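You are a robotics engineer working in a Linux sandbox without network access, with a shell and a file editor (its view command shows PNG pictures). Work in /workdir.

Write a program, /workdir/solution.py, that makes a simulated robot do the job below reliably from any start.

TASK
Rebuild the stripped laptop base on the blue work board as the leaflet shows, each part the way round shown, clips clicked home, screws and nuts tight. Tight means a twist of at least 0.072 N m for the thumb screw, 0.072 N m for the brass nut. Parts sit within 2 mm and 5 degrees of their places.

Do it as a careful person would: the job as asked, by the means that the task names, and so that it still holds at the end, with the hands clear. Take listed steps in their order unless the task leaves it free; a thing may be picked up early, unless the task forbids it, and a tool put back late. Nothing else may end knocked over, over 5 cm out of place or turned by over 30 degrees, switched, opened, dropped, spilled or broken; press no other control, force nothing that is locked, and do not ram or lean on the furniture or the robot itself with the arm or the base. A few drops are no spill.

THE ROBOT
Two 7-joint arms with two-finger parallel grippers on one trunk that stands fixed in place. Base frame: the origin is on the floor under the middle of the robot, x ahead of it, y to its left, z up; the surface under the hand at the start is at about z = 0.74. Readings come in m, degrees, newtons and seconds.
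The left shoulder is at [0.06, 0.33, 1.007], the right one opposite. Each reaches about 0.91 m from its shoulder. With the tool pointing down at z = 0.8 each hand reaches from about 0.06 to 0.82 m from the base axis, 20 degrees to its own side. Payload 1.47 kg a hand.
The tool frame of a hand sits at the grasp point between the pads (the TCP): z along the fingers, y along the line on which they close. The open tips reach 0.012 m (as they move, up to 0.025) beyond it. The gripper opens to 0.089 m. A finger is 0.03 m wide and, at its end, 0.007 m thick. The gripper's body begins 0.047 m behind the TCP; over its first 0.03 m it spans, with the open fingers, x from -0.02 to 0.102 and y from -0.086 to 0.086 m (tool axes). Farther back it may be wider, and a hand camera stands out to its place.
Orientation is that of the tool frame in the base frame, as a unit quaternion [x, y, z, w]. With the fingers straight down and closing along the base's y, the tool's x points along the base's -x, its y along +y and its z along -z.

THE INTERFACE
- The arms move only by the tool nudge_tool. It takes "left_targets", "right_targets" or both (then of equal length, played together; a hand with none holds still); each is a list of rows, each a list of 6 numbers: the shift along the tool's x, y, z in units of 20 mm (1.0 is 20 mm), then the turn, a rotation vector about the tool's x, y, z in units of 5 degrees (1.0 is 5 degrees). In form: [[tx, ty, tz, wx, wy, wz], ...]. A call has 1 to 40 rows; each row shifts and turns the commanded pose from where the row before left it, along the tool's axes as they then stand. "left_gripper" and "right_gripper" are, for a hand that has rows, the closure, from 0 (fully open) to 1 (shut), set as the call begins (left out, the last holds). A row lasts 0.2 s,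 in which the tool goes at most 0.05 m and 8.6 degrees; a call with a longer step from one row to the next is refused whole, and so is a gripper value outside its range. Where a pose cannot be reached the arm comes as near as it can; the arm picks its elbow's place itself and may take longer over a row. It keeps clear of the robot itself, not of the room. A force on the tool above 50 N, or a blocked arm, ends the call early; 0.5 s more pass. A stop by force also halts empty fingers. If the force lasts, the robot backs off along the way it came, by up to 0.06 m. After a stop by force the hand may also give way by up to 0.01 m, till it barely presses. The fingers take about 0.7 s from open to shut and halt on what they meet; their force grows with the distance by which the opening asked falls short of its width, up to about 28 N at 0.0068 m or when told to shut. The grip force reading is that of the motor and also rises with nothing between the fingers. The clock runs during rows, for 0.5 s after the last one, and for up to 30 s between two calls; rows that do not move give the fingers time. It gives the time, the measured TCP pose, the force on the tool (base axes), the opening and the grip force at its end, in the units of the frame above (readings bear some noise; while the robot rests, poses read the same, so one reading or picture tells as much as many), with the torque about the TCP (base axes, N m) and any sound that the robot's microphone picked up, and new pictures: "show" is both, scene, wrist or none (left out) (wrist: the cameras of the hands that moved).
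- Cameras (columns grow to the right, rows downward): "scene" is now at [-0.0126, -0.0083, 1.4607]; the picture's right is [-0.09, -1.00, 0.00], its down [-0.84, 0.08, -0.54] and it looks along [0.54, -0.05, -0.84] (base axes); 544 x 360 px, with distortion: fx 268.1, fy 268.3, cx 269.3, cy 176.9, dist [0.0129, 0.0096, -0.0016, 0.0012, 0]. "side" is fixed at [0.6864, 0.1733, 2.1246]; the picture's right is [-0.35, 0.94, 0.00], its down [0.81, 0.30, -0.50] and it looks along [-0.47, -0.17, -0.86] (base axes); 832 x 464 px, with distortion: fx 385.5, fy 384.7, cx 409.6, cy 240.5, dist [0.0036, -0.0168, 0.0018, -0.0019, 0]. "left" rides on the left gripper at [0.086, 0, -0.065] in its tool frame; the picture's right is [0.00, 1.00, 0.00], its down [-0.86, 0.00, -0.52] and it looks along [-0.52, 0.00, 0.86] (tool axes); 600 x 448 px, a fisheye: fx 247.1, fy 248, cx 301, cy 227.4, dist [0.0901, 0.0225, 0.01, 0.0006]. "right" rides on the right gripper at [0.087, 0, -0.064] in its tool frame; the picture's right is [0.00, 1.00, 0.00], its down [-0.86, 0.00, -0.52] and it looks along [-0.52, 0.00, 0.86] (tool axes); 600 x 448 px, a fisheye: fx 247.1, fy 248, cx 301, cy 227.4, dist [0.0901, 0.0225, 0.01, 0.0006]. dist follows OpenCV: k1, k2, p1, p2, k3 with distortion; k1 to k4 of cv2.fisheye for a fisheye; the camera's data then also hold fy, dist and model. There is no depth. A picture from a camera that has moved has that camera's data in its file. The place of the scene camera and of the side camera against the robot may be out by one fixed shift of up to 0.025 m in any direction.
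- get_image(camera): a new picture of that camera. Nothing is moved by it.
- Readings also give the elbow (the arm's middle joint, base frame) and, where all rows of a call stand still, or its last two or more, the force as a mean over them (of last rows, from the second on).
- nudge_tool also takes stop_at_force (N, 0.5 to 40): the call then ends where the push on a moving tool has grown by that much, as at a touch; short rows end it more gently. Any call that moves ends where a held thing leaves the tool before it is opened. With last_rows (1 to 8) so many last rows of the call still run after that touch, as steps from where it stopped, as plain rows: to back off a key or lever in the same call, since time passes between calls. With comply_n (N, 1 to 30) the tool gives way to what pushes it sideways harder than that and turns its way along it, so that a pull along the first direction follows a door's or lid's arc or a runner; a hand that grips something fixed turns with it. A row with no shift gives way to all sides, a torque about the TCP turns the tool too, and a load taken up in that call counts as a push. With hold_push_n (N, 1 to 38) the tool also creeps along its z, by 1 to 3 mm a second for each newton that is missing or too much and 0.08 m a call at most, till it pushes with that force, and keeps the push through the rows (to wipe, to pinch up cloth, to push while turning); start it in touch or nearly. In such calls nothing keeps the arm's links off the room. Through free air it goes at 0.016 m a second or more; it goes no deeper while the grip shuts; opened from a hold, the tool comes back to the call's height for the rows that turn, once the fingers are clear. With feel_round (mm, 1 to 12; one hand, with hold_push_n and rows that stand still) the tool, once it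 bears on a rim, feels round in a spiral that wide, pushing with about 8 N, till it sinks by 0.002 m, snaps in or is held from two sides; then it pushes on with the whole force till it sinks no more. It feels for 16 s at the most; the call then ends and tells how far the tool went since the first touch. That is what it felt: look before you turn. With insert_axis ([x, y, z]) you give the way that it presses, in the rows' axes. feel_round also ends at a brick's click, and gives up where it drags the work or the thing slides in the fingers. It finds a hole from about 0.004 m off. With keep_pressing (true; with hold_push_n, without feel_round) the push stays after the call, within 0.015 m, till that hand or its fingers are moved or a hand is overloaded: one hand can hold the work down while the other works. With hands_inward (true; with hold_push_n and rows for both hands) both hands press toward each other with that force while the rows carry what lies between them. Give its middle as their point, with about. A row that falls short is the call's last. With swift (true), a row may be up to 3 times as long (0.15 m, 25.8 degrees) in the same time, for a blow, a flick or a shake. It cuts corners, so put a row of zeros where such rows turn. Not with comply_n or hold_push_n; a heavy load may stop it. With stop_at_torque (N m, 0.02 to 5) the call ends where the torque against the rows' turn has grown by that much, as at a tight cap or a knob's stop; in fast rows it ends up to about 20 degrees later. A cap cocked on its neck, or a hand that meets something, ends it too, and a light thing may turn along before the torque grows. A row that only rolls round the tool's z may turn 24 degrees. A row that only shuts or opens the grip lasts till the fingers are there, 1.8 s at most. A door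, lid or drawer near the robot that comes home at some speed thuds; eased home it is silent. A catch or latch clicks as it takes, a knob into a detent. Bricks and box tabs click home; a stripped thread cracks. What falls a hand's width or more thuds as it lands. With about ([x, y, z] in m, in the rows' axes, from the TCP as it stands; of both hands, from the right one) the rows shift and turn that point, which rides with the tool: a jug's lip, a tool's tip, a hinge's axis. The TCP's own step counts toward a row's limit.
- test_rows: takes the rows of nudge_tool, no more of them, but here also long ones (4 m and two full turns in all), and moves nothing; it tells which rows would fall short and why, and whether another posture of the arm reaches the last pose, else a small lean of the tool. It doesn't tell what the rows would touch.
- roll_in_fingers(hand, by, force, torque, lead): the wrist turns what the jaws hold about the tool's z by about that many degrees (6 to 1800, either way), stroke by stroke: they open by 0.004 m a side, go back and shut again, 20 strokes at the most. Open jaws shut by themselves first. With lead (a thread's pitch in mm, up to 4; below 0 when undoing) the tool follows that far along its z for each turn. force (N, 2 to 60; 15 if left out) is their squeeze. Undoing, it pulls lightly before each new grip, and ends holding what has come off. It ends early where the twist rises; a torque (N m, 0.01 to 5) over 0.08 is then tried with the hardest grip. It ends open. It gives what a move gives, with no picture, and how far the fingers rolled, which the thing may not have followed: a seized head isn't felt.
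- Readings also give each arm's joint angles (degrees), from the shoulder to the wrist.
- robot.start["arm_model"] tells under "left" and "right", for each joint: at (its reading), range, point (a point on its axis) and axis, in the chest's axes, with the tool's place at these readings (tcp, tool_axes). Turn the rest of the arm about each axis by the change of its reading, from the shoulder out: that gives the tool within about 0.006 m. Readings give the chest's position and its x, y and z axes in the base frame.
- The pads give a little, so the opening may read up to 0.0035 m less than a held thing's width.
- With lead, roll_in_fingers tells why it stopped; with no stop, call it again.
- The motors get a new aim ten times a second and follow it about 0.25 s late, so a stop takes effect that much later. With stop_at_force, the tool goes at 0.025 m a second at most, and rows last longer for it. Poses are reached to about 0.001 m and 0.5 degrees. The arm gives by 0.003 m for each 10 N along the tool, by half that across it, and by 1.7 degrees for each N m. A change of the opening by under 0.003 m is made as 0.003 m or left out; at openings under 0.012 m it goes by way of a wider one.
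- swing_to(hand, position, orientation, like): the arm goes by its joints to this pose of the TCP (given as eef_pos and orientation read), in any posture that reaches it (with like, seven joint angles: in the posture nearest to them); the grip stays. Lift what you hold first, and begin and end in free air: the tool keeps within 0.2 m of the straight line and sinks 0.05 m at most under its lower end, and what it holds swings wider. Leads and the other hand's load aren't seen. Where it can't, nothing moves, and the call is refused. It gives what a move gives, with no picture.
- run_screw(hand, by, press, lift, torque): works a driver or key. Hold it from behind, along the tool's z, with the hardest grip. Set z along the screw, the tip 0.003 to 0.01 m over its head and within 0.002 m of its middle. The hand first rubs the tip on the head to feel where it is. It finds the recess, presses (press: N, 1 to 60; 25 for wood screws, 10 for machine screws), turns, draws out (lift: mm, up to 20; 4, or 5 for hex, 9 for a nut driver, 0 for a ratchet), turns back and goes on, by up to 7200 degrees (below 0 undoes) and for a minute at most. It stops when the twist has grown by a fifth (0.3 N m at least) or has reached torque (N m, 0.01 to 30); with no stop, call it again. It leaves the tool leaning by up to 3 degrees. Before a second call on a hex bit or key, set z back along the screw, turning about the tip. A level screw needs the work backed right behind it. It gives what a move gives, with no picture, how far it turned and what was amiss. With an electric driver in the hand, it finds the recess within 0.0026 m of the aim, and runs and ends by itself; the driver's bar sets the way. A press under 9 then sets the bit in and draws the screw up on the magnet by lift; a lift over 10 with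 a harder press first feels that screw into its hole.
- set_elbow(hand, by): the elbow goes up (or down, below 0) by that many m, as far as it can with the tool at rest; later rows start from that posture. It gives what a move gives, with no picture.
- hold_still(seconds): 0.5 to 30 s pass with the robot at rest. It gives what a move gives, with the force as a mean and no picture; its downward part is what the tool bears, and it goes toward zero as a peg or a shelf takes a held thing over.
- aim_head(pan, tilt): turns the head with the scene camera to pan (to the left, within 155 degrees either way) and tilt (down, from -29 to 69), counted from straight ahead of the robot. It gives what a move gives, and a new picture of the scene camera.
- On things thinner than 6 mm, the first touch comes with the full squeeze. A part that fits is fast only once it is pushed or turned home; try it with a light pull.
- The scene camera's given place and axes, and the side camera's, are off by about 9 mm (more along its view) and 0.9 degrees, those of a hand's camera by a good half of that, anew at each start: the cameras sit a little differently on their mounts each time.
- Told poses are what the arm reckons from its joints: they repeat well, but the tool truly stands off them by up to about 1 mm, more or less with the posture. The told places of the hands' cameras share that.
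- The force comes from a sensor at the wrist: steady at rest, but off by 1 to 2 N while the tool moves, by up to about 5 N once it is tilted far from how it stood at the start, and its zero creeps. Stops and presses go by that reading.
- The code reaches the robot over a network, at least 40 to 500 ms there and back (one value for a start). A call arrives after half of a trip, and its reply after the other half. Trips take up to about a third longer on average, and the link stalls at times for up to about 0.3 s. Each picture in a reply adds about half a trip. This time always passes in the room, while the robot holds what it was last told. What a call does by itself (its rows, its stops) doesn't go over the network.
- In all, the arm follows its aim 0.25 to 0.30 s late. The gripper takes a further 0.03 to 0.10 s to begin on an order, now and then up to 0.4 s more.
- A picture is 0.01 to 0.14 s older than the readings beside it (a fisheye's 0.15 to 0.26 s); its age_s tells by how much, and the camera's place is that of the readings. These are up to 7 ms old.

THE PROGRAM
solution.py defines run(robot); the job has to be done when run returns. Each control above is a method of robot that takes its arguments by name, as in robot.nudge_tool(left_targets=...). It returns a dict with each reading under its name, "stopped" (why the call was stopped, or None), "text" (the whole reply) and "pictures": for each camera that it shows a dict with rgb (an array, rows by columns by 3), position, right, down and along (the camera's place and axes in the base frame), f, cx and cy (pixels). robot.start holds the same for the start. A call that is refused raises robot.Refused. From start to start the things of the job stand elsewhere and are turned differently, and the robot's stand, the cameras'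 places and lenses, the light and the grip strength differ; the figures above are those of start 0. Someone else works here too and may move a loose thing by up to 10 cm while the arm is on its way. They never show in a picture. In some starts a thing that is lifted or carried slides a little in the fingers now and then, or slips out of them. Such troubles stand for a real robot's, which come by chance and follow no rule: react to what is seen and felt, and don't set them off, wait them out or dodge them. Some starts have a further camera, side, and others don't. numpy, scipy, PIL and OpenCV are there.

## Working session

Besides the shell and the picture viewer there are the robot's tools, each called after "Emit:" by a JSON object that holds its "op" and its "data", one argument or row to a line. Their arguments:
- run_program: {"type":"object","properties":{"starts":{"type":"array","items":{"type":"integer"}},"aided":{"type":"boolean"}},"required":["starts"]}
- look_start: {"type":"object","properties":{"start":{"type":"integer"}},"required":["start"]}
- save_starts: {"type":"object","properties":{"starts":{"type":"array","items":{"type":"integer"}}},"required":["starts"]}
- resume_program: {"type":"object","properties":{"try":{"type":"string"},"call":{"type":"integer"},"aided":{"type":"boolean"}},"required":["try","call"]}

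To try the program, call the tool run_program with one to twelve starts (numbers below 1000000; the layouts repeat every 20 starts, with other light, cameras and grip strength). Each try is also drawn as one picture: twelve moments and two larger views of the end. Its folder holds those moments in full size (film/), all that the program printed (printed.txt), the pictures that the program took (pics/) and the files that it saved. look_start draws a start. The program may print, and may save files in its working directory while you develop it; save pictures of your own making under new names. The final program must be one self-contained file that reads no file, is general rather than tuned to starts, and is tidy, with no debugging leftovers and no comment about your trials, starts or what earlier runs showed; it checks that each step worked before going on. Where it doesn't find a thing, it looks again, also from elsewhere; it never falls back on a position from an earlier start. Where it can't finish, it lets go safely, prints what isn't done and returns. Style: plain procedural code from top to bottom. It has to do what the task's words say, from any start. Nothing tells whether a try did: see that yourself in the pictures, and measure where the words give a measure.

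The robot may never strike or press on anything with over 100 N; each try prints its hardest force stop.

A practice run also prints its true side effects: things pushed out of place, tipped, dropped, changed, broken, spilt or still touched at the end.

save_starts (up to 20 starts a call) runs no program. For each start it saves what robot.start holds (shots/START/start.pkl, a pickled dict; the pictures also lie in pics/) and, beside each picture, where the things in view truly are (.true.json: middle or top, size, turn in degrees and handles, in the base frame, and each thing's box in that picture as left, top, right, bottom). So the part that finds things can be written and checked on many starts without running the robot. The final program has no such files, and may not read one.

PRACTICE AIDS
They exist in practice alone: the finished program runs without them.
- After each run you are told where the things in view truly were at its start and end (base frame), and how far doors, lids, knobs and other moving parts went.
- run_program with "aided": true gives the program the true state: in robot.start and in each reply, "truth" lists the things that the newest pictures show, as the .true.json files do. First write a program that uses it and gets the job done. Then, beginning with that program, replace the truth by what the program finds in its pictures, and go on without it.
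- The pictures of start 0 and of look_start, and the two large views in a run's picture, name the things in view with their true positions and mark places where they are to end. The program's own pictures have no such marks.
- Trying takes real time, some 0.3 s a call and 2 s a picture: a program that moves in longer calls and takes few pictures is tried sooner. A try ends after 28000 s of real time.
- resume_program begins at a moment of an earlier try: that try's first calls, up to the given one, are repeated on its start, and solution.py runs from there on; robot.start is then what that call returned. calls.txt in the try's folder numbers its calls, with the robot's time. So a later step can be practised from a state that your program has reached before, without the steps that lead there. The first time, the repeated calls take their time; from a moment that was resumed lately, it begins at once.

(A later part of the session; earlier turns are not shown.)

View /tmp/crop.png

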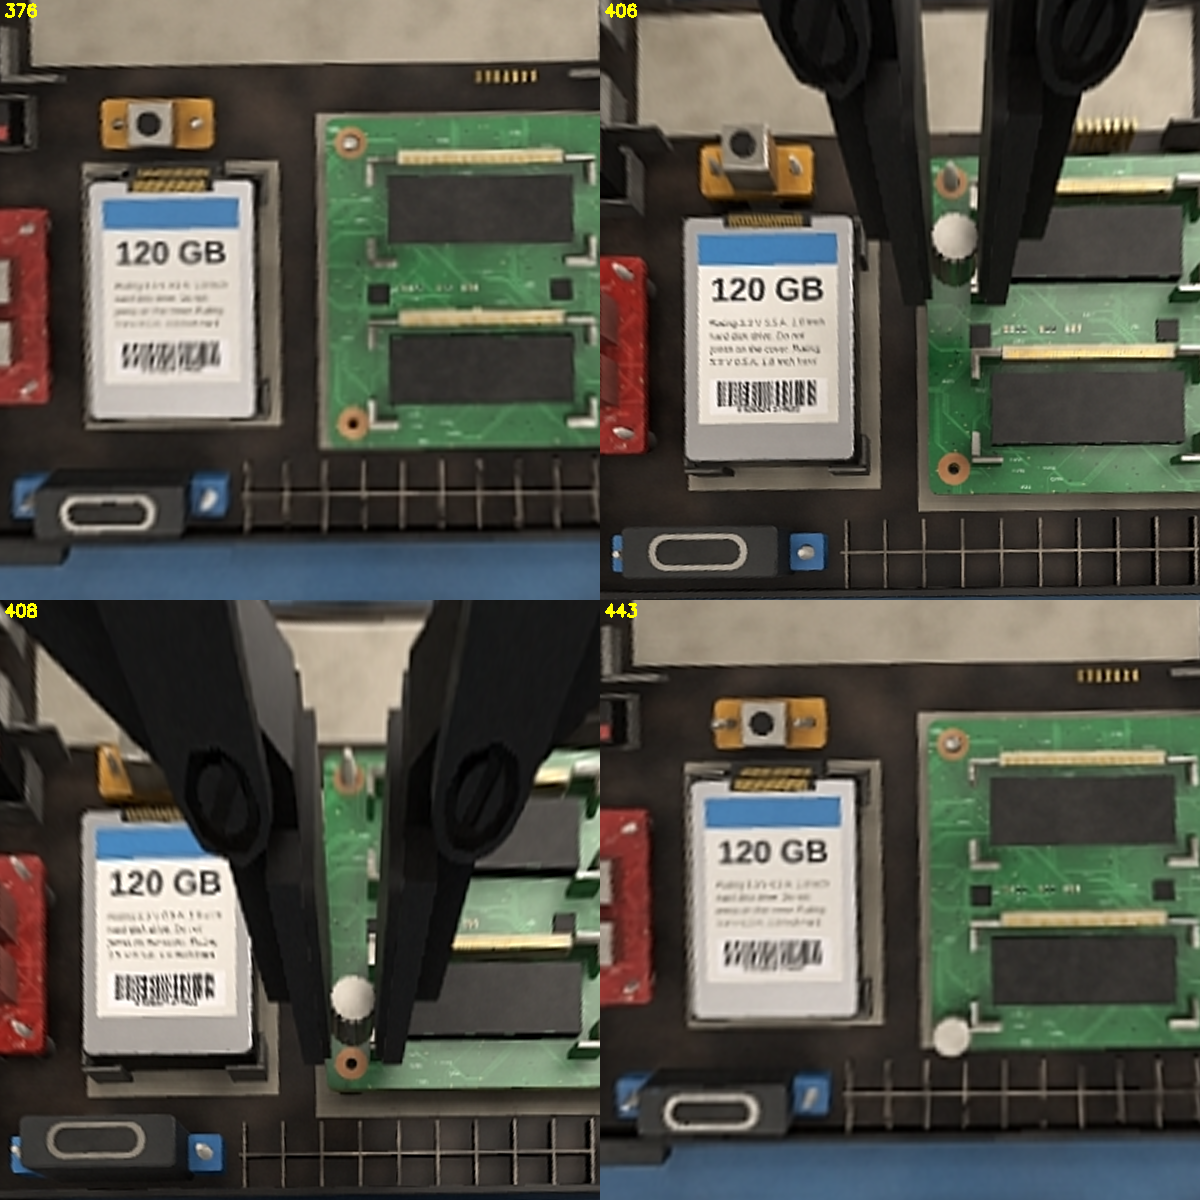

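```bash
cd /workdir/dev; sed -n 292,322p p9_handle.py; cat p4_robot.py
```

```text
def refit_host(step, views, extra=()):
    """Fits the base or the mainboard to views from near a seat, and lets all that is fitted follow."""
    host = host_of(step)
    blockers = [(SHAPES[t["name"]], t["pose"]) for t in built() if t is not host and t is not world["base"]]
    pose, agreement = fit(SHAPES[host["name"]], host["pose"], views, [2, 2, 0.6, 0.15, 0.15, 0.6], (6, 3, 2, 1.5), blockers=blockers + list(extra))
    note("host", host["name"], (pose @ shift(*step[2]))[:3, 3] - seat_of(step)[:3, 3], rotation_of(inverse(host["pose"]) @ pose), agreement)
    if agreement > 0.3:
        change = pose @ inverse(host["pose"])
        for thing in built():
            thing["pose"] = change @ thing["pose"]


def follow_slip(thing, plan, view, afresh):
    """Corrects the grip for any slide since the thing was taken; afresh, it goes by this view alone."""
    unmoved = unlikeness(plan["surface"], plan["seen"], view)
    if unmoved > 0.08:
        slides = [seen_in_hand(thing, shift(x, 0, z) @ plan["seen"], view)[0] for x, z in ((0, 0), (0, 3), (0, 6), (0, 9), (5, 0), (-5, 0))]
        seen = min(slides, key=lambda slide: unlikeness(plan["surface"], slide, view))
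        note("slip", unmoved, unlikeness(plan["surface"], seen, view), (seen - plan["seen"])[:3, 3], rotation_of(seen @ inverse(plan["seen"])))
        if unlikeness(plan["surface"], seen, view) < 0.6 * unmoved:
            plan.update(grip=seen @ inverse(plan["seen"]) @ plan["grip"], seen=seen)
    if afresh:
        seen, agreement = seen_in_hand(thing, plan["seen"], view)
        note("afresh", (seen - plan["grip"])[:3, 3], rotation_of(seen @ inverse(plan["grip"])), agreement)
        if agreement > 0.3:
            plan["grip"] = seen


def start_thread(hand):
# ---------------------------------------------------------------- moving the hands

HANDS = ("left", "right")
DOWN = np.diag([-1.0, 1.0, -1.0, 1.0])
FULL_GAP = 88.8
REACH = 712.0

world = {}


def ask(control, **arguments):
    """Makes a call and keeps its readings. A call that is refused counts as stopped."""
    try:
        reply = getattr(world["robot"], control)(**arguments)
    except world["robot"].Refused as refusal:
        reply = {**world["robot"].hold_still(seconds=0.5), "stopped": "refused", "text": f"stopped: {refusal}"}
    world["readings"].update(reply)
    world["snapped"] |= bool(re.search("heard:.*(snap|click)", reply["text"]))
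    world["slipped"].update(re.findall(r"\((\w+) hand\): the held thing left the tool", reply["text"]))
    world["aims"].pop(arguments.get("hand"), None)
    return reply


def side_of(hand):
    return 1 if hand == "left" else -1


def other_hand(hand):
    return HANDS[1 - HANDS.index(hand)]


def reading(hand, name):
    return np.array(world["readings"][f"{hand}_{name}"], float)


def tool_pose(hand):
    pose = shift(*1000 * reading(hand, "eef_pos"))
    pose[:3, :3] = Rotation.from_quat(reading(hand, "orientation")).as_matrix()
    return pose


def gap_of(hand):
    return 1000 * float(reading(hand, "finger_gap"))


def tip_length(gap):
    """How far the fingertips reach beyond the tool's point; they swing on an arc as they close."""
    return math.sqrt(54.5 ** 2 - (gap / 2 - 8.5) ** 2) - 29


def fingers(gap, margin=0.0):
    """The two fingers as solids in the tool's frame: pad, backing and link."""
    solids = []
    for half_width, inner, outer, behind, length in ((15, 0, 7, 0, 40), (11, 7, 14, 17, 43), (20, 3, 48, 45, 50)):
        end = tip_length(gap) - behind + margin
        for side in (1, -1):
            y0, y1 = sorted([side * (gap / 2 + inner - margin), side * (gap / 2 + outer + margin)])
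            solids.append(box(-half_width - margin, half_width + margin, y0, y1, end - length, end, "black"))
    return solids


def from_shoulder(hand, point):
    """Distance and bearing of a point from a hand's shoulder, seen from above."""
    x, y = np.array(point[:2]) - 1000 * np.array(world["readings"]["arm_model"][hand]["point"][0][:2])
    return math.hypot(x, y), math.degrees(math.atan2(y, x))


def wrist_angle(hand, pose):
    """The turn of the wrist that a pose needs, from 0 to 360; the wrist cannot pass from one end to the other."""
    return (yaw_of(pose @ DOWN) - from_shoulder(hand, pose[:3, 3])[1]) % 360


def present_wrist_angle(hand):
    joint = reading(hand, "joint angles")[6]
    by_joint = 180 + side_of(hand) * joint
    return by_joint + wrap(wrist_angle(hand, tool_pose(hand)) - by_joint)


def upright(hand, point, wrist):
    """The tool pointing down at a point, with the wrist at the given angle."""
    return shift(*point) @ turn("z", wrist + from_shoulder(hand, point)[1]) @ DOWN


def aim_of(hand):
    """The pose that the motors aim at. Rows count from it, and the tool stands within a millimetre of it."""
    return world["aims"].get(hand, tool_pose(hand))


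def aim_after(hand, poses, text):
    """Where the motors aim after a call that was to go through these poses."""
    tool, aim = tool_pose(hand), poses[-1]
    if "row's line" in text:
        row = min(int(re.search(r"stopped in row (\d+)", text)[1]), len(poses) - 1)
        way = unit((poses[row] - poses[row - 1])[:3, 3])
        aim = shift(*way * (way @ (tool - poses[row])[:3, 3])) @ poses[row]
        return aim if close(aim, tool, 2, 2) else tool
    if "stopped" in text or "out of reach" in text:
        return tool
    if np.linalg.norm(reading(hand, "force")) > 3 or not close(poses[-3:][0], aim, 10, 4):
        return aim if close(aim, tool, 6, 4) else tool
    off = inverse(aim) @ tool
    return aim @ shift(*0.25 * off[:3, 3]) @ spin(0.25 * rotation_of(off)) if close(aim, tool, 1.4, 1.5) else tool


def play(poses, **options):
    """One call: each hand goes from its aim, the first of its poses, through the others, one row for each."""
    for hand, mine in poses.items():
        steps = [inverse(before) @ after for before, after in zip(mine, mine[1:])]
        options[f"{hand}_targets"] = [np.round(np.r_[step[:3, 3] / 20, rotation_of(step) / 5], 6).tolist() for step in steps]
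    reply = ask("nudge_tool", **options)
    for hand, mine in poses.items():
        world["aims"][hand] = tool_pose(hand) if "hold_push_n" in options else aim_after(hand, mine, reply["text"])
    return reply


def poses_through(hand, stops, stride):
    """Poses a row apart that lead from a hand's aim through the given stops, turning the way that its wrist allows."""
    poses, wrist = [aim_of(hand)], present_wrist_angle(hand)
    for stop in stops:
        start = poses[-1]
        yaws = [yaw_of(pose @ DOWN) for pose in (start, stop)]
        leans = [rotation_of(turn("z", -yaw) @ pose @ DOWN) for yaw, pose in zip(yaws, (start, stop))]
        sweep = from_shoulder(hand, stop[:3, 3])[1] - from_shoulder(hand, start[:3, 3])[1]
        twist = wrap(yaws[1] - yaws[0])
        if abs(wrist + twist - sweep - 180) > max(192, abs(wrist - 180) + 8):
            twist -= math.copysign(360, wrist + twist - sweep - 180)
        wrist += twist - sweep
        way = stop[:3, 3] - start[:3, 3]
        count = math.ceil(max(np.linalg.norm(way) / stride, math.hypot(twist, np.linalg.norm(leans[1] - leans[0])) / 8.2, 1))
        for share in np.arange(1, count + 1) / count:
            poses.append(shift(*start[:3, 3] + share * way) @ turn("z", yaws[0] + share * twist)
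                         @ spin(leans[0] + share * (leans[1] - leans[0])) @ DOWN)
    return poses


def closure(gap):
    return float(np.clip(1 - gap / FULL_GAP, 0, 1))


def move(paths, gaps=None, stride=45.0, rest=0, **options):
    """Takes each hand through its list of stops, then rests for some rows. Returns the last reply."""
    poses = {hand: poses_through(hand, stops, stride) for hand, stops in paths.items()}
    count = max(len(mine) for mine in poses.values()) + rest
    poses = {hand: mine + mine[-1:] * (count - len(mine)) for hand, mine in poses.items()}
    options.update({f"{hand}_gripper": closure(gap) for hand, gap in (gaps or {}).items()})
    for first in range(0, count - 1, 40):
        reply = play({hand: mine[first:first + 41] for hand, mine in poses.items()}, **options)
        if reply["stopped"] or "out of reach" in reply["text"]:
            break
    return reply


def stay(hand, rows, **options):
    return play({hand: [aim_of(hand)] * (rows + 1)}, **options)


def set_gap(hand, gap):
    return stay(hand, 1, **{f"{hand}_gripper": closure(gap)})


def advance(hand, pose, force, stride=2.0):
    """Goes toward a pose till it meets a force. Returns how far short of the pose it ended."""
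    move({hand: [pose]}, stride=stride, stop_at_force=force)
    return float((pose[:3, 3] - tool_pose(hand)[:3, 3]) @ pose[:3, 2])


def withdraw(hand, distance, rest=0):
    move({hand: [aim_of(hand) @ shift(0, 0, -distance)]}, stride=8, rest=rest)


def pushed(hand, pose, depth):
    """The aim that presses straight down from a pose; under load the arm also gives outward, away from its shoulder."""
    outward = turn("z", from_shoulder(hand, pose[:3, 3])[1])[:3, 0]
    return shift(*-depth * (0.5 * outward + [0, 0, 1])) @ pose


def roll(hand, point, wrist, gap, offset=0, **options):
    """Sets the fingers, then turns the upright tool about a point, offset from it along its x, till the wrist stands at an angle."""
    first = present_wrist_angle(hand)
    angles = np.linspace(first, wrist, 2 + int(abs(wrist - first) / (8 if offset else 23)))
    poses = [upright(hand, point, angle) @ shift(offset, 0, 0) for angle in angles]
    return play({hand: [aim_of(hand)] * 2 + poses}, **{f"{hand}_gripper": closure(gap)}, **options)


def flipped(hand):
    """Whether the tool points down with the wrist turned over, which leaves it little room to turn."""
    return tilt_of(tool_pose(hand) @ DOWN) < 10 and abs(reading(hand, "joint angles")[4]) > 75


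def wound_up(hand):
    """Whether an empty hand points down with the shoulder's joints turned far against each other, near their ends."""
    joints = reading(hand, "joint angles")
    return tilt_of(tool_pose(hand) @ DOWN) < 10 and reading(hand, "grasp_force") < 5 and max(abs(joints[0] - 10), abs(joints[2])) > 100


def swing(hand, pose, like=None):
    """Goes by the joints to a pose in free air, by default with the elbow above the line from shoulder to hand. Tells whether it could."""
    side = side_of(hand)
    like = like or [-side * from_shoulder(hand, pose[:3, 3])[1], 5, 0, 110, 0, 65, side * (wrist_angle(hand, pose) - 180)]
    orientation = Rotation.from_matrix(pose[:3, :3]).as_quat().tolist()
    return ask("swing_to", hand=hand, position=(pose[:3, 3] / 1000).tolist(), orientation=orientation, like=like)["stopped"] != "refused"
```

```bash
cd /workdir/dev; grep -n "^def \|^[A-Z_]* = " p1_geom.py p2_models.py p2b_colour.py p2c_tones.py p3_fit.py p5_look.py p6_calib.py p7_plan.py p8_about.py | cut -c1-230
```

```text
p1_geom.py:19:def shift(x=0.0, y=0.0, z=0.0):
p1_geom.py:25:def spin(vector):
p1_geom.py:31:def turn(axis, angle):
p1_geom.py:35:def inverse(pose):
p1_geom.py:39:def carry(pose, points):
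p1_geom.py:43:def unit(vectors):
p1_geom.py:47:def rotation_of(pose):
p1_geom.py:51:def yaw_of(pose):
p1_geom.py:55:def tilt_of(pose):
p1_geom.py:59:def close(first, second, distance, angle):
p1_geom.py:64:def frame(origin, z, x):
p1_geom.py:72:def wrap(angle, period=360.0):
p1_geom.py:76:def project(view, points):
p1_geom.py:92:def sample(image, pixels):
p2_models.py:3:def prism(ring, z0, z1, top, side=None, place=np.eye(4)):
p2_models.py:27:def arc(x, y, radius, first, last, count):
p2_models.py:32:def box(x0, x1, y0, y1, z0, z1, top, side=None, corner=0.0):
p2_models.py:40:def disc(x, y, radius, z0, z1, top, side=None, place=np.eye(4)):
p2_models.py:45:def holes(places, radius, top):
p2_models.py:50:def oval(half_length, radius, z, colour):
p2_models.py:54:def pipe(points, z, radius, colour):
p2_models.py:62:def guides(x0, x1, y0, y1, z0, z1, leg, colour):
p2_models.py:73:def speaker(face, flank, lug_face, trim):
p2_models.py:79:SHAPES = {
p2_models.py:178:LIES = {
p2_models.py:187:OVERTURNED = turn("x", 180)
p2_models.py:188:FALLEN_LIES = {
p2_models.py:193:ROUND = ("screw", "nut", "cell")
p2_models.py:194:SMALL = ("screw", "nut", "jack", "speaker")
p2_models.py:197:PERIODS = {"switch card": 180, "foam": 180, "sticker": 180}
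p2_models.py:200:QUARTERS = [turn("z", angle) for angle in (90, 180, 270)]
p2_models.py:201:LOOKALIKES = {
p2_models.py:211:UPENDED = {"screw": shift(0, 0, 11.4) @ OVERTURNED, "nut": shift(0, 0, 10) @ OVERTURNED, "cell": shift(0, 0, 3.2) @ OVERTURNED}
p2_models.py:214:def corners_of(solids, pose=np.eye(4)):
p2_models.py:218:def middle_of(name, pose):
p2_models.py:222:def shape_of(name, pose):
p2_models.py:227:def solids_of(thing):
p2b_colour.py:4:COLOURS = {
p2c_tones.py:1:COLOUR_NAMES = list(COLOURS)
p2c_tones.py:2:COLOUR_TABLE = np.array(list(COLOURS.values()), np.float32)
p2c_tones.py:5:def tones_of(picture):
p2c_tones.py:22:def likeness(tones, colours):
p2c_tones.py:27:def density(tones, middle, spread):
p3_fit.py:3:def cast(solids, eye, targets):
p3_fit.py:26:def in_sight(view, points, blockers=()):
p3_fit.py:39:def outline(solids, pose, view, blockers=(), most=450):
p3_fit.py:61:def edge_strengths(solids, pose, view, reach, blockers=()):
p3_fit.py:83:def edge_offsets(edges, expected, reach):
p3_fit.py:94:def common_offset(edges, reach):
p3_fit.py:104:def adjust(scene, spreads, reaches, searches=True):
p3_fit.py:139:def fit(solids, pose, views, spreads, reaches=(6, 3, 2, 1.5), axes=np.eye(4), blockers=()):
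p5_look.py:3:def lines_of_sight(view):
p5_look.py:15:def colour_density(tones, colours):
p5_look.py:20:def ground_density(tones):
p5_look.py:37:def make_view(camera, picture):
p5_look.py:51:def look(camera):
p5_look.py:55:def level_of_board():
p5_look.py:59:def heights_under(points, things):
p5_look.py:71:def terrain(things, points, margins):
p5_look.py:89:def highest_near(points, things, margin):
p5_look.py:93:def built():
p5_look.py:98:def skin(name):
p5_look.py:115:def centre_of(thing):
p5_look.py:119:def clearances(name, pose, margin):
p5_look.py:126:def tottering(offsets, gaps):
p5_look.py:132:def unrest(name, pose):
p5_look.py:137:def board_before(name, pose):
p5_look.py:143:def covered(solids, pose, view, step=1, blockers=()):
p5_look.py:160:def usual_of(view):
p5_look.py:170:def explain(things, view, sure):
p5_look.py:184:def evidence(view, rows, columns, colours):
p5_look.py:190:def pixels_at(view, points):
p5_look.py:196:def stencil(name, lie):
p5_look.py:217:def rate_places(pattern, places, view, level):
p5_look.py:226:def view_costs(views, points):
p5_look.py:238:def best_apart(name, rated_places, size, count, variety):
p5_look.py:248:def candidates(name, views, centre, extent, level, count, variety=2):
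p5_look.py:281:def tumbled(thing, views, count):
p5_look.py:325:def best_views(name, pose, views, count):
p5_look.py:330:def suitability(name, pose, views):
p5_look.py:350:def brightness_round(pose, view, radii, angles, heights):
p5_look.py:358:def ribbing(pose, view):
p5_look.py:365:def shows_collar(pose, views):
p5_look.py:372:def lacks_plus(pose, views):
p5_look.py:378:def shows_other_end(pose, views):
p5_look.py:390:def reversed_in(name, pose, views):
p5_look.py:395:def rated(name, pose, views, spreads, reaches):
p5_look.py:408:def sighting_of(name, pose, views):
p5_look.py:425:def find(name, views, centre, extent, level, count=4, variety=2):
p5_look.py:431:def rating_of(sighting):
p5_look.py:435:def agreement_with(name, pose, view):
p5_look.py:439:def laid_flat(name, pose):
p5_look.py:446:def examine(thing, views):
p6_calib.py:3:def remounted(view, mount):
p6_calib.py:7:def solve_mount(views, base):
p7_plan.py:4:STEPS = [
p7_plan.py:28:ENTRIES = {
p7_plan.py:35:GRIPS = {
p7_plan.py:54:TURNS = {"speaker": (0, 180), "switch card": (0, 180), "screw": range(0, 360, 30), "nut": range(0, 360, 30)}
p7_plan.py:58:PRESSES = {
p7_plan.py:63:CLIPPED = ("fan", "drive", "jack", "memory", "cell", "radio card", "battery")
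p7_plan.py:65:THREADED = ("screw", "nut")
p7_plan.py:68:LIGHTLY_HELD = ("processor", "cell", "radio card")
p7_plan.py:71:DRAGGED = ("speaker", "port card", "jack", "screw", "processor", "nut", "memory", "cell", "radio card")
p7_plan.py:74:RESTS = {"mainboard": 14, "heat sink": 0, "memory": 8, "port card": 8, "switch card": 8, "processor": 8, "radio card": 8, "cell": 8}
p7_plan.py:80:def on_board(x, y, z):
p7_plan.py:84:def host_of(step):
p7_plan.py:88:def seat_of(step):
p7_plan.py:92:def all_but(thing):
p7_plan.py:97:def finger_points(width, gap, margin):
p7_plan.py:106:def fingertip_points(width, gap):
p7_plan.py:110:def crowding(tool, width, gap, tops):
p7_plan.py:120:def strain(hand, tool):
p7_plan.py:130:def effort(hand, tool):
p7_plan.py:134:def setbacks(tool, gap):
p7_plan.py:144:def grip_pose(grip, flip):
p7_plan.py:150:def best_turn(name, hand, seat, held, wrist):
p7_plan.py:156:def upright_plans(thing, seat, hand):
p7_plan.py:166:def square_axes(thing):
p7_plan.py:174:def handing_plans(thing):
p7_plan.py:199:def pinch(points, x, tip):
p7_plan.py:212:def moving_plans(thing):
p7_plan.py:229:def rate_plan(plan, tops):
p7_plan.py:243:def plan_grasp(thing, seat, hands):
p7_plan.py:262:def underside(thing):
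p7_plan.py:268:def plan_drag(thing, hand):
p7_plan.py:291:def free_place(thing, hand, seat):
p8_about.py:3:def within_reach(hand, pose, nearest=230):
p8_about.py:13:def overlooking(hand, point, height, wrist=None):
p8_about.py:19:def raised(pose, height):
p8_about.py:23:def clear_of_things(pose, gap, room):
p8_about.py:29:def easy_wrist(hand):
p8_about.py:33:def unwind(hand):
p8_about.py:43:def skimming(pose, thing, plan):
p8_about.py:56:def overhead(hand, pose, height):
p8_about.py:63:def travel(hand, pose, gap=None, rest=2, height=85, load=None):
p8_about.py:75:def parking_pose(hand, wrist, height=150):
p8_about.py:79:def park(hand):
p8_about.py:87:def find_base(views):
p8_about.py:92:def locate_base():
p8_about.py:107:def survey_middle(hand):
p8_about.py:115:def survey_ends():
p8_about.py:124:def calibrate(hand):
p8_about.py:149:def doubt(name, pose):
p8_about.py:162:def search(name, views, count, centre, extent, heights):
p8_about.py:181:def pad_under(thing):
p8_about.py:188:def take_stock():
p8_about.py:216:def account_for(views, sought=None):
p8_about.py:225:def survey_round(point):
p8_about.py:235:def overview(hand):
p8_about.py:242:def changed_places(name, before, after):
p8_about.py:261:def look_for(name, point, before):
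```

```bash
cd /workdir/dev; cat p8_about.py; sed -n 1,96p p7_plan.py
```

```text
# ---------------------------------------------------------------- getting about

def within_reach(hand, pose, nearest=230):
    """The pose, moved to where the arm reaches with ease and keeps off the leaflet and the other arm's shoulder."""
    pose = pose.copy()
    pose[0, 3] = min(pose[0, 3], on_board(110, 0, 0)[0])
    for whose, least, most in ((other_hand(hand), 200, np.inf), (hand, nearest, 690)):
        distance, bearing = from_shoulder(whose, pose[:3, 3])
        pose[:2, 3] += (np.clip(distance, least, most) - distance) * turn("z", bearing)[:2, 0]
    return pose


def overlooking(hand, point, height, wrist=None):
    """A pose from which the hand's camera sees the surroundings of a point."""
    wrist = 180 - 140 * side_of(hand) if wrist is None else wrist
    return within_reach(hand, upright(hand, [*point[:2], level_of_board() + height], wrist) @ shift(-40, 0, 0), 290)


def raised(pose, height):
    return shift(0, 0, max(level_of_board() + height - pose[2, 3], 0)) @ pose


def clear_of_things(pose, gap, room):
    """The pose, raised till the fingertips have some room under them."""
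    points = carry(pose, finger_points(0, gap, 5))
    return shift(0, 0, max((heights_under(points, world["things"]) + room - points[:, 2]).max(), 0)) @ pose


def easy_wrist(hand):
    return float(np.clip(present_wrist_angle(hand), 60, 300))


def unwind(hand):
    """Goes up, and brings the arm into an easy posture."""
    move({hand: [raised(tool_pose(hand), 160)]})
    pose = within_reach(hand, upright(hand, tool_pose(hand)[:3, 3], easy_wrist(hand)), 350)
    if not swing(hand, pose):
        move({hand: [pose]})
        if flipped(hand) or not close(tool_pose(hand), pose, 5, 3):
            any(swing(hand, parking_pose(hand, wrist, 260)) for wrist in (180, 90, 270))


def skimming(pose, thing, plan):
    """Stops on the way to a pose, or to just above it, that keep a held thing low over what lies under it."""
    corners = corners_of(SHAPES[thing["name"]])
    bulk = itertools.product(*[np.linspace(low, high, 2 + int((high - low) / 10)) for low, high in zip(corners.min(0), corners.max(0))])
    load = np.r_[carry(plan["grip"], list(bulk)), finger_points(plan["width"], plan["width"], 0)]
    stops = poses_through(plan["hand"], [pose], 20)
    points = np.array([carry(stop, load) for stop in stops])
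    needs = (np.maximum(highest_near(points, all_but(thing), 8), level_of_board() + 9) + 7 - points[..., 2]).max(1)
    apart = np.abs(np.arange(len(stops))[:, None] - np.arange(len(stops)))
    lifts = (needs - 8 * np.maximum(apart - 1, 0)).max(1)
    return [shift(0, 0, max(lift, 0)) @ stop for lift, stop in zip(lifts, stops)]


def overhead(hand, pose, height):
    """Stops that lead up, across and down to a pose."""
    now = aim_of(hand)
    stops = [] if close(shift(0, 0, pose[2, 3] - now[2, 3]) @ now, pose, 15, 15) else [raised(now, height), raised(pose, height)]
    return [stop for stop, end in zip(stops, (now, pose)) if stop[2, 3] > end[2, 3] + 1] + [pose]


def travel(hand, pose, gap=None, rest=2, height=85, load=None):
    """Goes to a pose, empty or with a load; if the arm's posture is in the way, it takes a better one and tries again."""
    for attempt in range(2):
        if attempt or wound_up(hand) or flipped(hand):
            note("UNWIND", attempt, inverse(pose) @ tool_pose(hand), reading(hand, "joint angles"))
            unwind(hand)
        stops = skimming(pose, *load) if load else overhead(hand, pose, height)
        reply = move({hand: stops}, None if gap is None else {hand: gap}, 25 if load else 45, rest)
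        if close(tool_pose(hand), stops[-1], 5, 3) and not flipped(hand) or "left the tool" in reply["text"]:
            break


def parking_pose(hand, wrist, height=150):
    return upright(hand, [400, 520 * side_of(hand), level_of_board() + height], wrist)


def park(hand):
    pose = parking_pose(hand, easy_wrist(hand))
    if math.dist(tool_pose(hand)[:3, 3], pose[:3, 3]) > 60:
        travel(hand, pose, rest=0)


# ---------------------------------------------------------------- learning where everything is

def find_base(views):
    sightings = [s for view in views for s in find("base", [view], (500, 0), (250, 400), 745, 3)]
    return max((s for s in sightings if s["rating"] > 1.5), key=rating_of, default=None)


def locate_base():
    """Finds the base in the first pictures, or else from higher up and farther back. Tells whether it did."""
    pictures = world["robot"].start["pictures"]
    base = find_base([make_view(hand, pictures[hand]) for hand in HANDS])
    for x, y in ((400, 150), (330, 200), (470, 130)):
        if base is None:
            move({hand: [shift(x, y * side_of(hand), 1040) @ DOWN] for hand in HANDS}, rest=2)
            base = find_base([look(hand) for hand in HANDS])
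    if base is not None:
        note("base", base["pose"], base["rating"])
        base.update(pose=laid_flat("base", base["pose"]), fitted=True)
        world.update(base=base, things=[base], board={"name": "board", "pose": base["pose"]})
    return base is not None


def survey_middle(hand):
    views = []
    for x, y in ((-150, 70 * side_of(hand)), (-20, 0)):
        travel(hand, overlooking(hand, on_board(x, y, 0), 145), FULL_GAP)
        views.append(look(hand))
    return views


def survey_ends():
    """Pictures of both ends of the board, taken with both hands at once."""
    views = []
    for x, y in ((-160, 400), (-160, 240), (-50, 240), (50, 240), (50, 400), (-50, 400)):
        move({hand: [overlooking(hand, on_board(x, y * side_of(hand), 0), 145)] for hand in HANDS}, dict.fromkeys(HANDS, FULL_GAP), rest=1)
        views += [look(hand) for hand in HANDS]
    return views


def calibrate(hand):
    """Looks at the bare base from many sides and touches its floor, to learn how the hand's camera sits.

    Returns two wide views of the base's surroundings, or None if the pictures don't agree."""
    views = survey_middle(hand)
    sightings = find("base", views[-1:], on_board(0, 0, 0)[:2], (30, 30), level_of_board(), 1) or [world["base"]]
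    base = fit(SHAPES["base"], laid_flat("base", sightings[0]["pose"]), views, [9, 9, 9, 0.1, 0.1, 2], (12, 6, 3, 2))[0]
    for wrist in (140, 55, -30):
        move({hand: [upright(hand, carry(base, [-20, -55, 60]), 180 - side_of(hand) * wrist)]}, {hand: 0}, rest=2)
        views.append(look(hand))
    mount, base, agreement = solve_mount(views, base)
    note("mount", hand, mount[:3, 3], base, agreement)
    if agreement < 0.3:
        return None
    pose = tool_pose(hand)
    pose[:2, 3] = carry(base, [-20, -55, 0])[:2]
    advance(hand, pose @ shift(0, 0, 60), 4)
    rise = tool_pose(hand)[2, 3] - tip_length(0) + 0.3 - carry(base, [-20, -55, 0])[2]
    world["mounts"][hand] = shift(0, 0, -rise) @ mount
    world["base"]["pose"] = world["board"]["pose"] = shift(0, 0, rise) @ base
    note("calibrated", hand, rise, world["base"]["pose"])
    travel(hand, parking_pose(hand, 180 - 140 * side_of(hand)), rest=0)
    return [remounted(view, world["mounts"][hand]) for view in views[:2]]


def doubt(name, pose):
    """How much speaks against a sighting: it is off the table or of a known thing, or a small thing would lie in another."""
    middle = middle_of(name, pose)
    x, y, _ = carry(inverse(world["board"]["pose"]), middle)
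    if not (-238 < x < 170 and abs(y) < 550):
        return 10
    if any(thing["name"] == name and math.dist(middle_of(name, thing["pose"]), middle) < 10 for thing in world["things"]):
        return 10
    points = middle + [(3, 0, 0), (-3, 0, 0), (0, 3, 0), (0, -3, 0)]
    loose = [thing for thing in world["things"] if thing["name"] not in (name, "support") and not thing.get("fitted")]
    return 1.5 * (name in SMALL and np.any(heights_under(points, loose) > max(middle[2], level_of_board() + 1)))


def search(name, views, count, centre, extent, heights):
    """The likeliest things of a kind within an extent of a centre, at about one of these heights over the board."""
    sightings = [s for height in heights for s in find(name, views, centre[:2], extent, level_of_board() + height, 2 + 3 * count)]
    for sighting in sightings:
        sighting.update(rating=sighting["rating"] - doubt(name, sighting["pose"]), misses=0, fumbles=0)
    found = []
    for _ in range(count):
        best = max(sightings, key=rating_of, default=None)
        if best and best["rating"] > (0.5 if name in GRIPS else 1.5):
            found.append(best)
            note("found", name, best["pose"], best["rating"])
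            for view in views:
                explain([best], view, 300)
            sightings = [s for s in sightings if s is not best and (
                math.dist(middle_of(name, s["pose"]), middle_of(name, best["pose"])) > 3 * SHAPES[name][0]["radius"]
                or suitability(name, s["pose"], best_views(name, s["pose"], views, 3)) > 0.3)]
    return found


def pad_under(thing):
    """The pad that a part lies on at first, and that stays behind as an obstacle."""
    corners = 0.7 * SHAPES[thing["name"]][0]["corners"]
    low, high = corners.min(0), corners.max(0)
    return {"name": "support", "pose": thing["pose"].copy(), "solids": [box(low[0], high[0], low[1], high[1], -20, -0.5, "pink")]}


def take_stock():
    """Finds the base, calibrates both hand cameras on it, and finds the parts. Tells whether it could."""
    if not locate_base():
        return False
    for hand in HANDS:
        pose = parking_pose(hand, 180 - 140 * side_of(hand), 200)
        if not swing(hand, pose):
            move({hand: [pose]})
    views = []
    for hand in HANDS:
        wide = calibrate(hand) or calibrate(hand)
        if wide is None:
            return False
        views += wide
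    views += survey_ends()
    for view in views:
        view.pop("usual", None)
    world["board"]["pose"] = fit(SHAPES["board"], world["board"]["pose"], views, [2, 2, 0.01, 0.01, 0.01, 0.5], (5, 3, 2, 1.5))[0]
    for view in views:
        explain([world["base"]], view, 3000)
    for name in ("mainboard", "battery", "drive", "fan", "heat sink", "foam", "memory", "port card", "switch card",
                 "processor", "radio card", "cell", "speaker", "nut", "jack", "sticker", "screw", "pad"):
        count = max(1, sum(step[0] == name for step in STEPS))
        found = search(name, views, count, on_board(-45, 0, 0), (190, 510), [RESTS.get(name, 0)])
        world["things"] += found + [pad_under(thing) for thing in found if name in RESTS]
    return True


def account_for(views, sought=None):
    """Marks the known things in the views: all of them, or those near a thing that is sought."""
    known = [other for other in all_but(sought) if other["name"] in SHAPES and (
        sought is None or math.dist(other["pose"][:2, 3], sought["pose"][:2, 3]) < 60 + SHAPES[other["name"]][0]["radius"])]
    for view in views:
        explain(known, view, 15)
    return views


def survey_round(point):
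    """Pictures of the surroundings of a point, taken with the nearer hand."""
    hand, views = min(HANDS, key=lambda hand: from_shoulder(hand, point)[0]), []
    park(other_hand(hand))
    for offset in ((-50, -60, 0), (-50, 60, 0), (50, 60, 0), (50, -60, 0)):
        travel(hand, overlooking(hand, point + offset, 125, easy_wrist(hand)), FULL_GAP)
        views.append(look(hand))
    return account_for(views)


def overview(hand):
    """A picture of the base and its surroundings from high above, always from the same place."""
    park(other_hand(hand))
    travel(hand, within_reach(hand, shift(*on_board(-40, 0, 172)) @ turn("z", 180) @ DOWN), FULL_GAP, 3)
    return look(hand)


def changed_places(name, before, after):
    """Points at which two overviews differ and the later one has a thing's colours, the clearest first."""
    grid = carry(world["board"]["pose"], np.mgrid[-220:150:1.25, -330:330:1.25, 0:1][..., 0].transpose(1, 2, 0))
    grid[..., 2] = highest_near(grid, built(), 2) + 2
    old, new = (cv2.GaussianBlur(sample(view["tones"], project(view, grid)), (0, 0), 0.8) for view in (before, after))
    beyond = np.maximum(new - cv2.dilate(old, np.ones((3, 3))), cv2.erode(old, np.ones((3, 3))) - new).clip(0)
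    changes = np.clip(np.linalg.norm(beyond / [0.08, 0.07, 0.04], axis=-1) - 0.7, 0, 1)
    changes *= np.max([likeness(new, colour) for colour in set(skin(name)[2]) - {COLOUR_NAMES.index("any")}], 0)
    changes *= in_sight(after, grid.reshape(-1, 3)).reshape(changes.shape)
    size = np.sort(np.ptp(skin(name)[0], axis=0))
    changes = cv2.GaussianBlur(changes, (0, 0), math.sqrt(size[1] * size[2]) / 4)
    for _ in range(3):
        place = grid.reshape(-1, 3)[changes.argmax()]
        note("change", place, changes.max())
        if changes.max() > 0.1:
            yield place
        changes[np.linalg.norm(grid - place, axis=-1) < 10 + 0.7 * size[2]] = 0


def look_for(name, point, before):
    """Yields sightings of a missing part: where the overview has changed, round a point, then ever farther off. The weak ones come last."""
    for place in changed_places(name, before, overview(before["camera"])):
        yield {"name": name, "pose": shift(*place - skin(name)[0].mean(0) * [1, 1, 0]), "rating": 2, "misses": 0, "fumbles": 0}
    centres, weak = [on_board(x, y, 0) for x in (-125, 35) for y in (-375, -125, 125, 375)], []
    for centre in [point] + sorted(centres, key=lambda centre: math.dist(centre, point)):
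        found = search(name, survey_round(centre), 2, centre, (125, 140), (0, 10))
        weak += [sighting for sighting in found if sighting["rating"] <= 2]
        yield from (sighting for sighting in found if sighting["rating"] > 2)
    yield from sorted(weak, key=rating_of, reverse=True)[:3]


# ---------------------------------------------------------------- what goes where, and how it is held

# The leaflet's steps: each part, what it is fitted to, and its place there.
STEPS = [
    ("fan", "base", (68, -104, 1.5)),
    ("speaker", "base", (-90, 100, 0)),
    ("speaker", "base", (-90, -100, 0)),
    ("drive", "base", (-22, 80, 0.8)),
    ("switch card", "base", (35, 85, 4.7)),
    ("port card", "base", (-25, 134, 4.7)),
    ("jack", "base", (36.3, 138.5, 0)),
    ("mainboard", "base", (-18, -58, 7)),
    ("screw", "mainboard", (-46, 80, 1.6)),
    ("screw", "mainboard", (46, -8, 1.6)),
    ("processor", "mainboard", (10, -34, 4.6)),
    ("heat sink", "mainboard", (10, -34, 9)),
    ("nut", "mainboard", (10, -6, 10.6)),
    ("nut", "mainboard", (10, -62, 10.6)),
    ("memory", "mainboard", (24, 38, 4.6)),
    ("memory", "mainboard", (-28, 38, 4.6)),
    ("cell", "mainboard", (-32, -59, 3.6)),
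    ("radio card", "mainboard", (-34, -26, 4.6)),
    ("battery", "base", (76, 34, 0)),
]

# How a part is lowered: the height of its guides or pegs over the seat, the force that ends the way down,
# and the greatest height over the seat at which it is let go.
ENTRIES = {
    "fan": (10, 9, 1.5), "speaker": (9, 7, 1.5), "drive": (5, 9, 2.6), "switch card": (6, 7, 1.5), "port card": (6, 7, 1.5),
    "jack": (4.5, 9, 3), "mainboard": (8, 7, 1.8), "screw": (6, 4, 3.2), "processor": (6, 4, 7), "heat sink": (14, 5, 2.6),
    "nut": (7.5, 4, 4.2), "memory": (3, 6, 1.8), "cell": (4.5, 4, 5), "radio card": (3.5, 4, 3.5), "battery": (7, 9, 2.6),
}

# Grips in the part's frame, the best first: x, y and height of the fingertips, bearing of the closing line, width.
GRIPS = {
    "fan": [(0, 0, 6, 90, 56)],
    "speaker": [(0, y, z, 0, 16) for z in (5.5, 8.5) for y in (0, 7, -7)] + [(0, 0, 9.7, 90, 48)],
    "drive": [(0, 0, 2.5, 90, 54), (0, 0, 4.5, 90, 54)],
    "switch card": [(0, 0, 3.2, 0, 14)],
    "port card": [(0, 4, 2.8, 90, 14)],
    "jack": [(-6, 0, 6, 90, 16), (0, -9, 7.8, 0, 14), (-10, 0, 6, 90, 16)],
    "mainboard": [(10, -34, 9.2, 90, 59)],
    "screw": [(0, 0, 6, 0, 12.3)],
    "processor": [(0, 0, -1, 0, 35)],
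    "heat sink": [(1.5, 0, 2, 90, 5.8)],
    "nut": [(0, 0, 4, 0, 12.4)],
    "memory": [(0, y, 0.3, 0, 30) for y in (0, 8, -8)],
    "cell": [(0, 3, -0.3, 0, 20)],
    "radio card": [(0, 0, -0.3, 90, 30)],
    "battery": [(0, y, 9, 0, 48) for y in (0, 15, -15)],
}

# The turns about its upright axis with which a part fits equally well, with room for the fingers.
TURNS = {"speaker": (0, 180), "switch card": (0, 180), "screw": range(0, 360, 30), "nut": range(0, 360, 30)}

# Where the fingertips press a part home: bearing of the closing line, gap, and height of the part's top.
# The drive is pressed at its edges only.
PRESSES = {
    "fan": (90, 38, 10), "drive": (90, 46, 8), "jack": (0, 0, 13), "processor": (0, 0, 2.7), "memory": (90, 20, 4.2),
    "cell": (90, 0, 3.2), "radio card": (0, 0, 2.9), "battery": (90, 60, 18), "speaker": (90, 30, 13),
}

CLIPPED = ("fan", "drive", "jack", "memory", "cell", "radio card", "battery")

THREADED = ("screw", "nut")

# Parts that are held too lightly to be rubbed about on their seats.
LIGHTLY_HELD = ("processor", "cell", "radio card")

# Parts that may be dragged along under the fingertips.
DRAGGED = ("speaker", "port card", "jack", "screw", "processor", "nut", "memory", "cell", "radio card")

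# The parts that lie on pads at first, and how far above the board that keeps them.
RESTS = {"mainboard": 14, "heat sink": 0, "memory": 8, "port card": 8, "switch card": 8, "processor": 8, "radio card": 8, "cell": 8}

# In a hand-over, how far a thing's top stands out of the one hand, and how much of that the other takes.
OFFERED, TAKEN = 5.0, 3.8


def on_board(x, y, z):
    return carry(world["board"]["pose"], [x, y, z])


def host_of(step):
    return next(thing for thing in built() if thing["name"] == step[1])


def seat_of(step):
    return host_of(step)["pose"] @ shift(*step[2])


def all_but(thing):
    return [other for other in world["things"] if other is not thing]


@functools.cache
```

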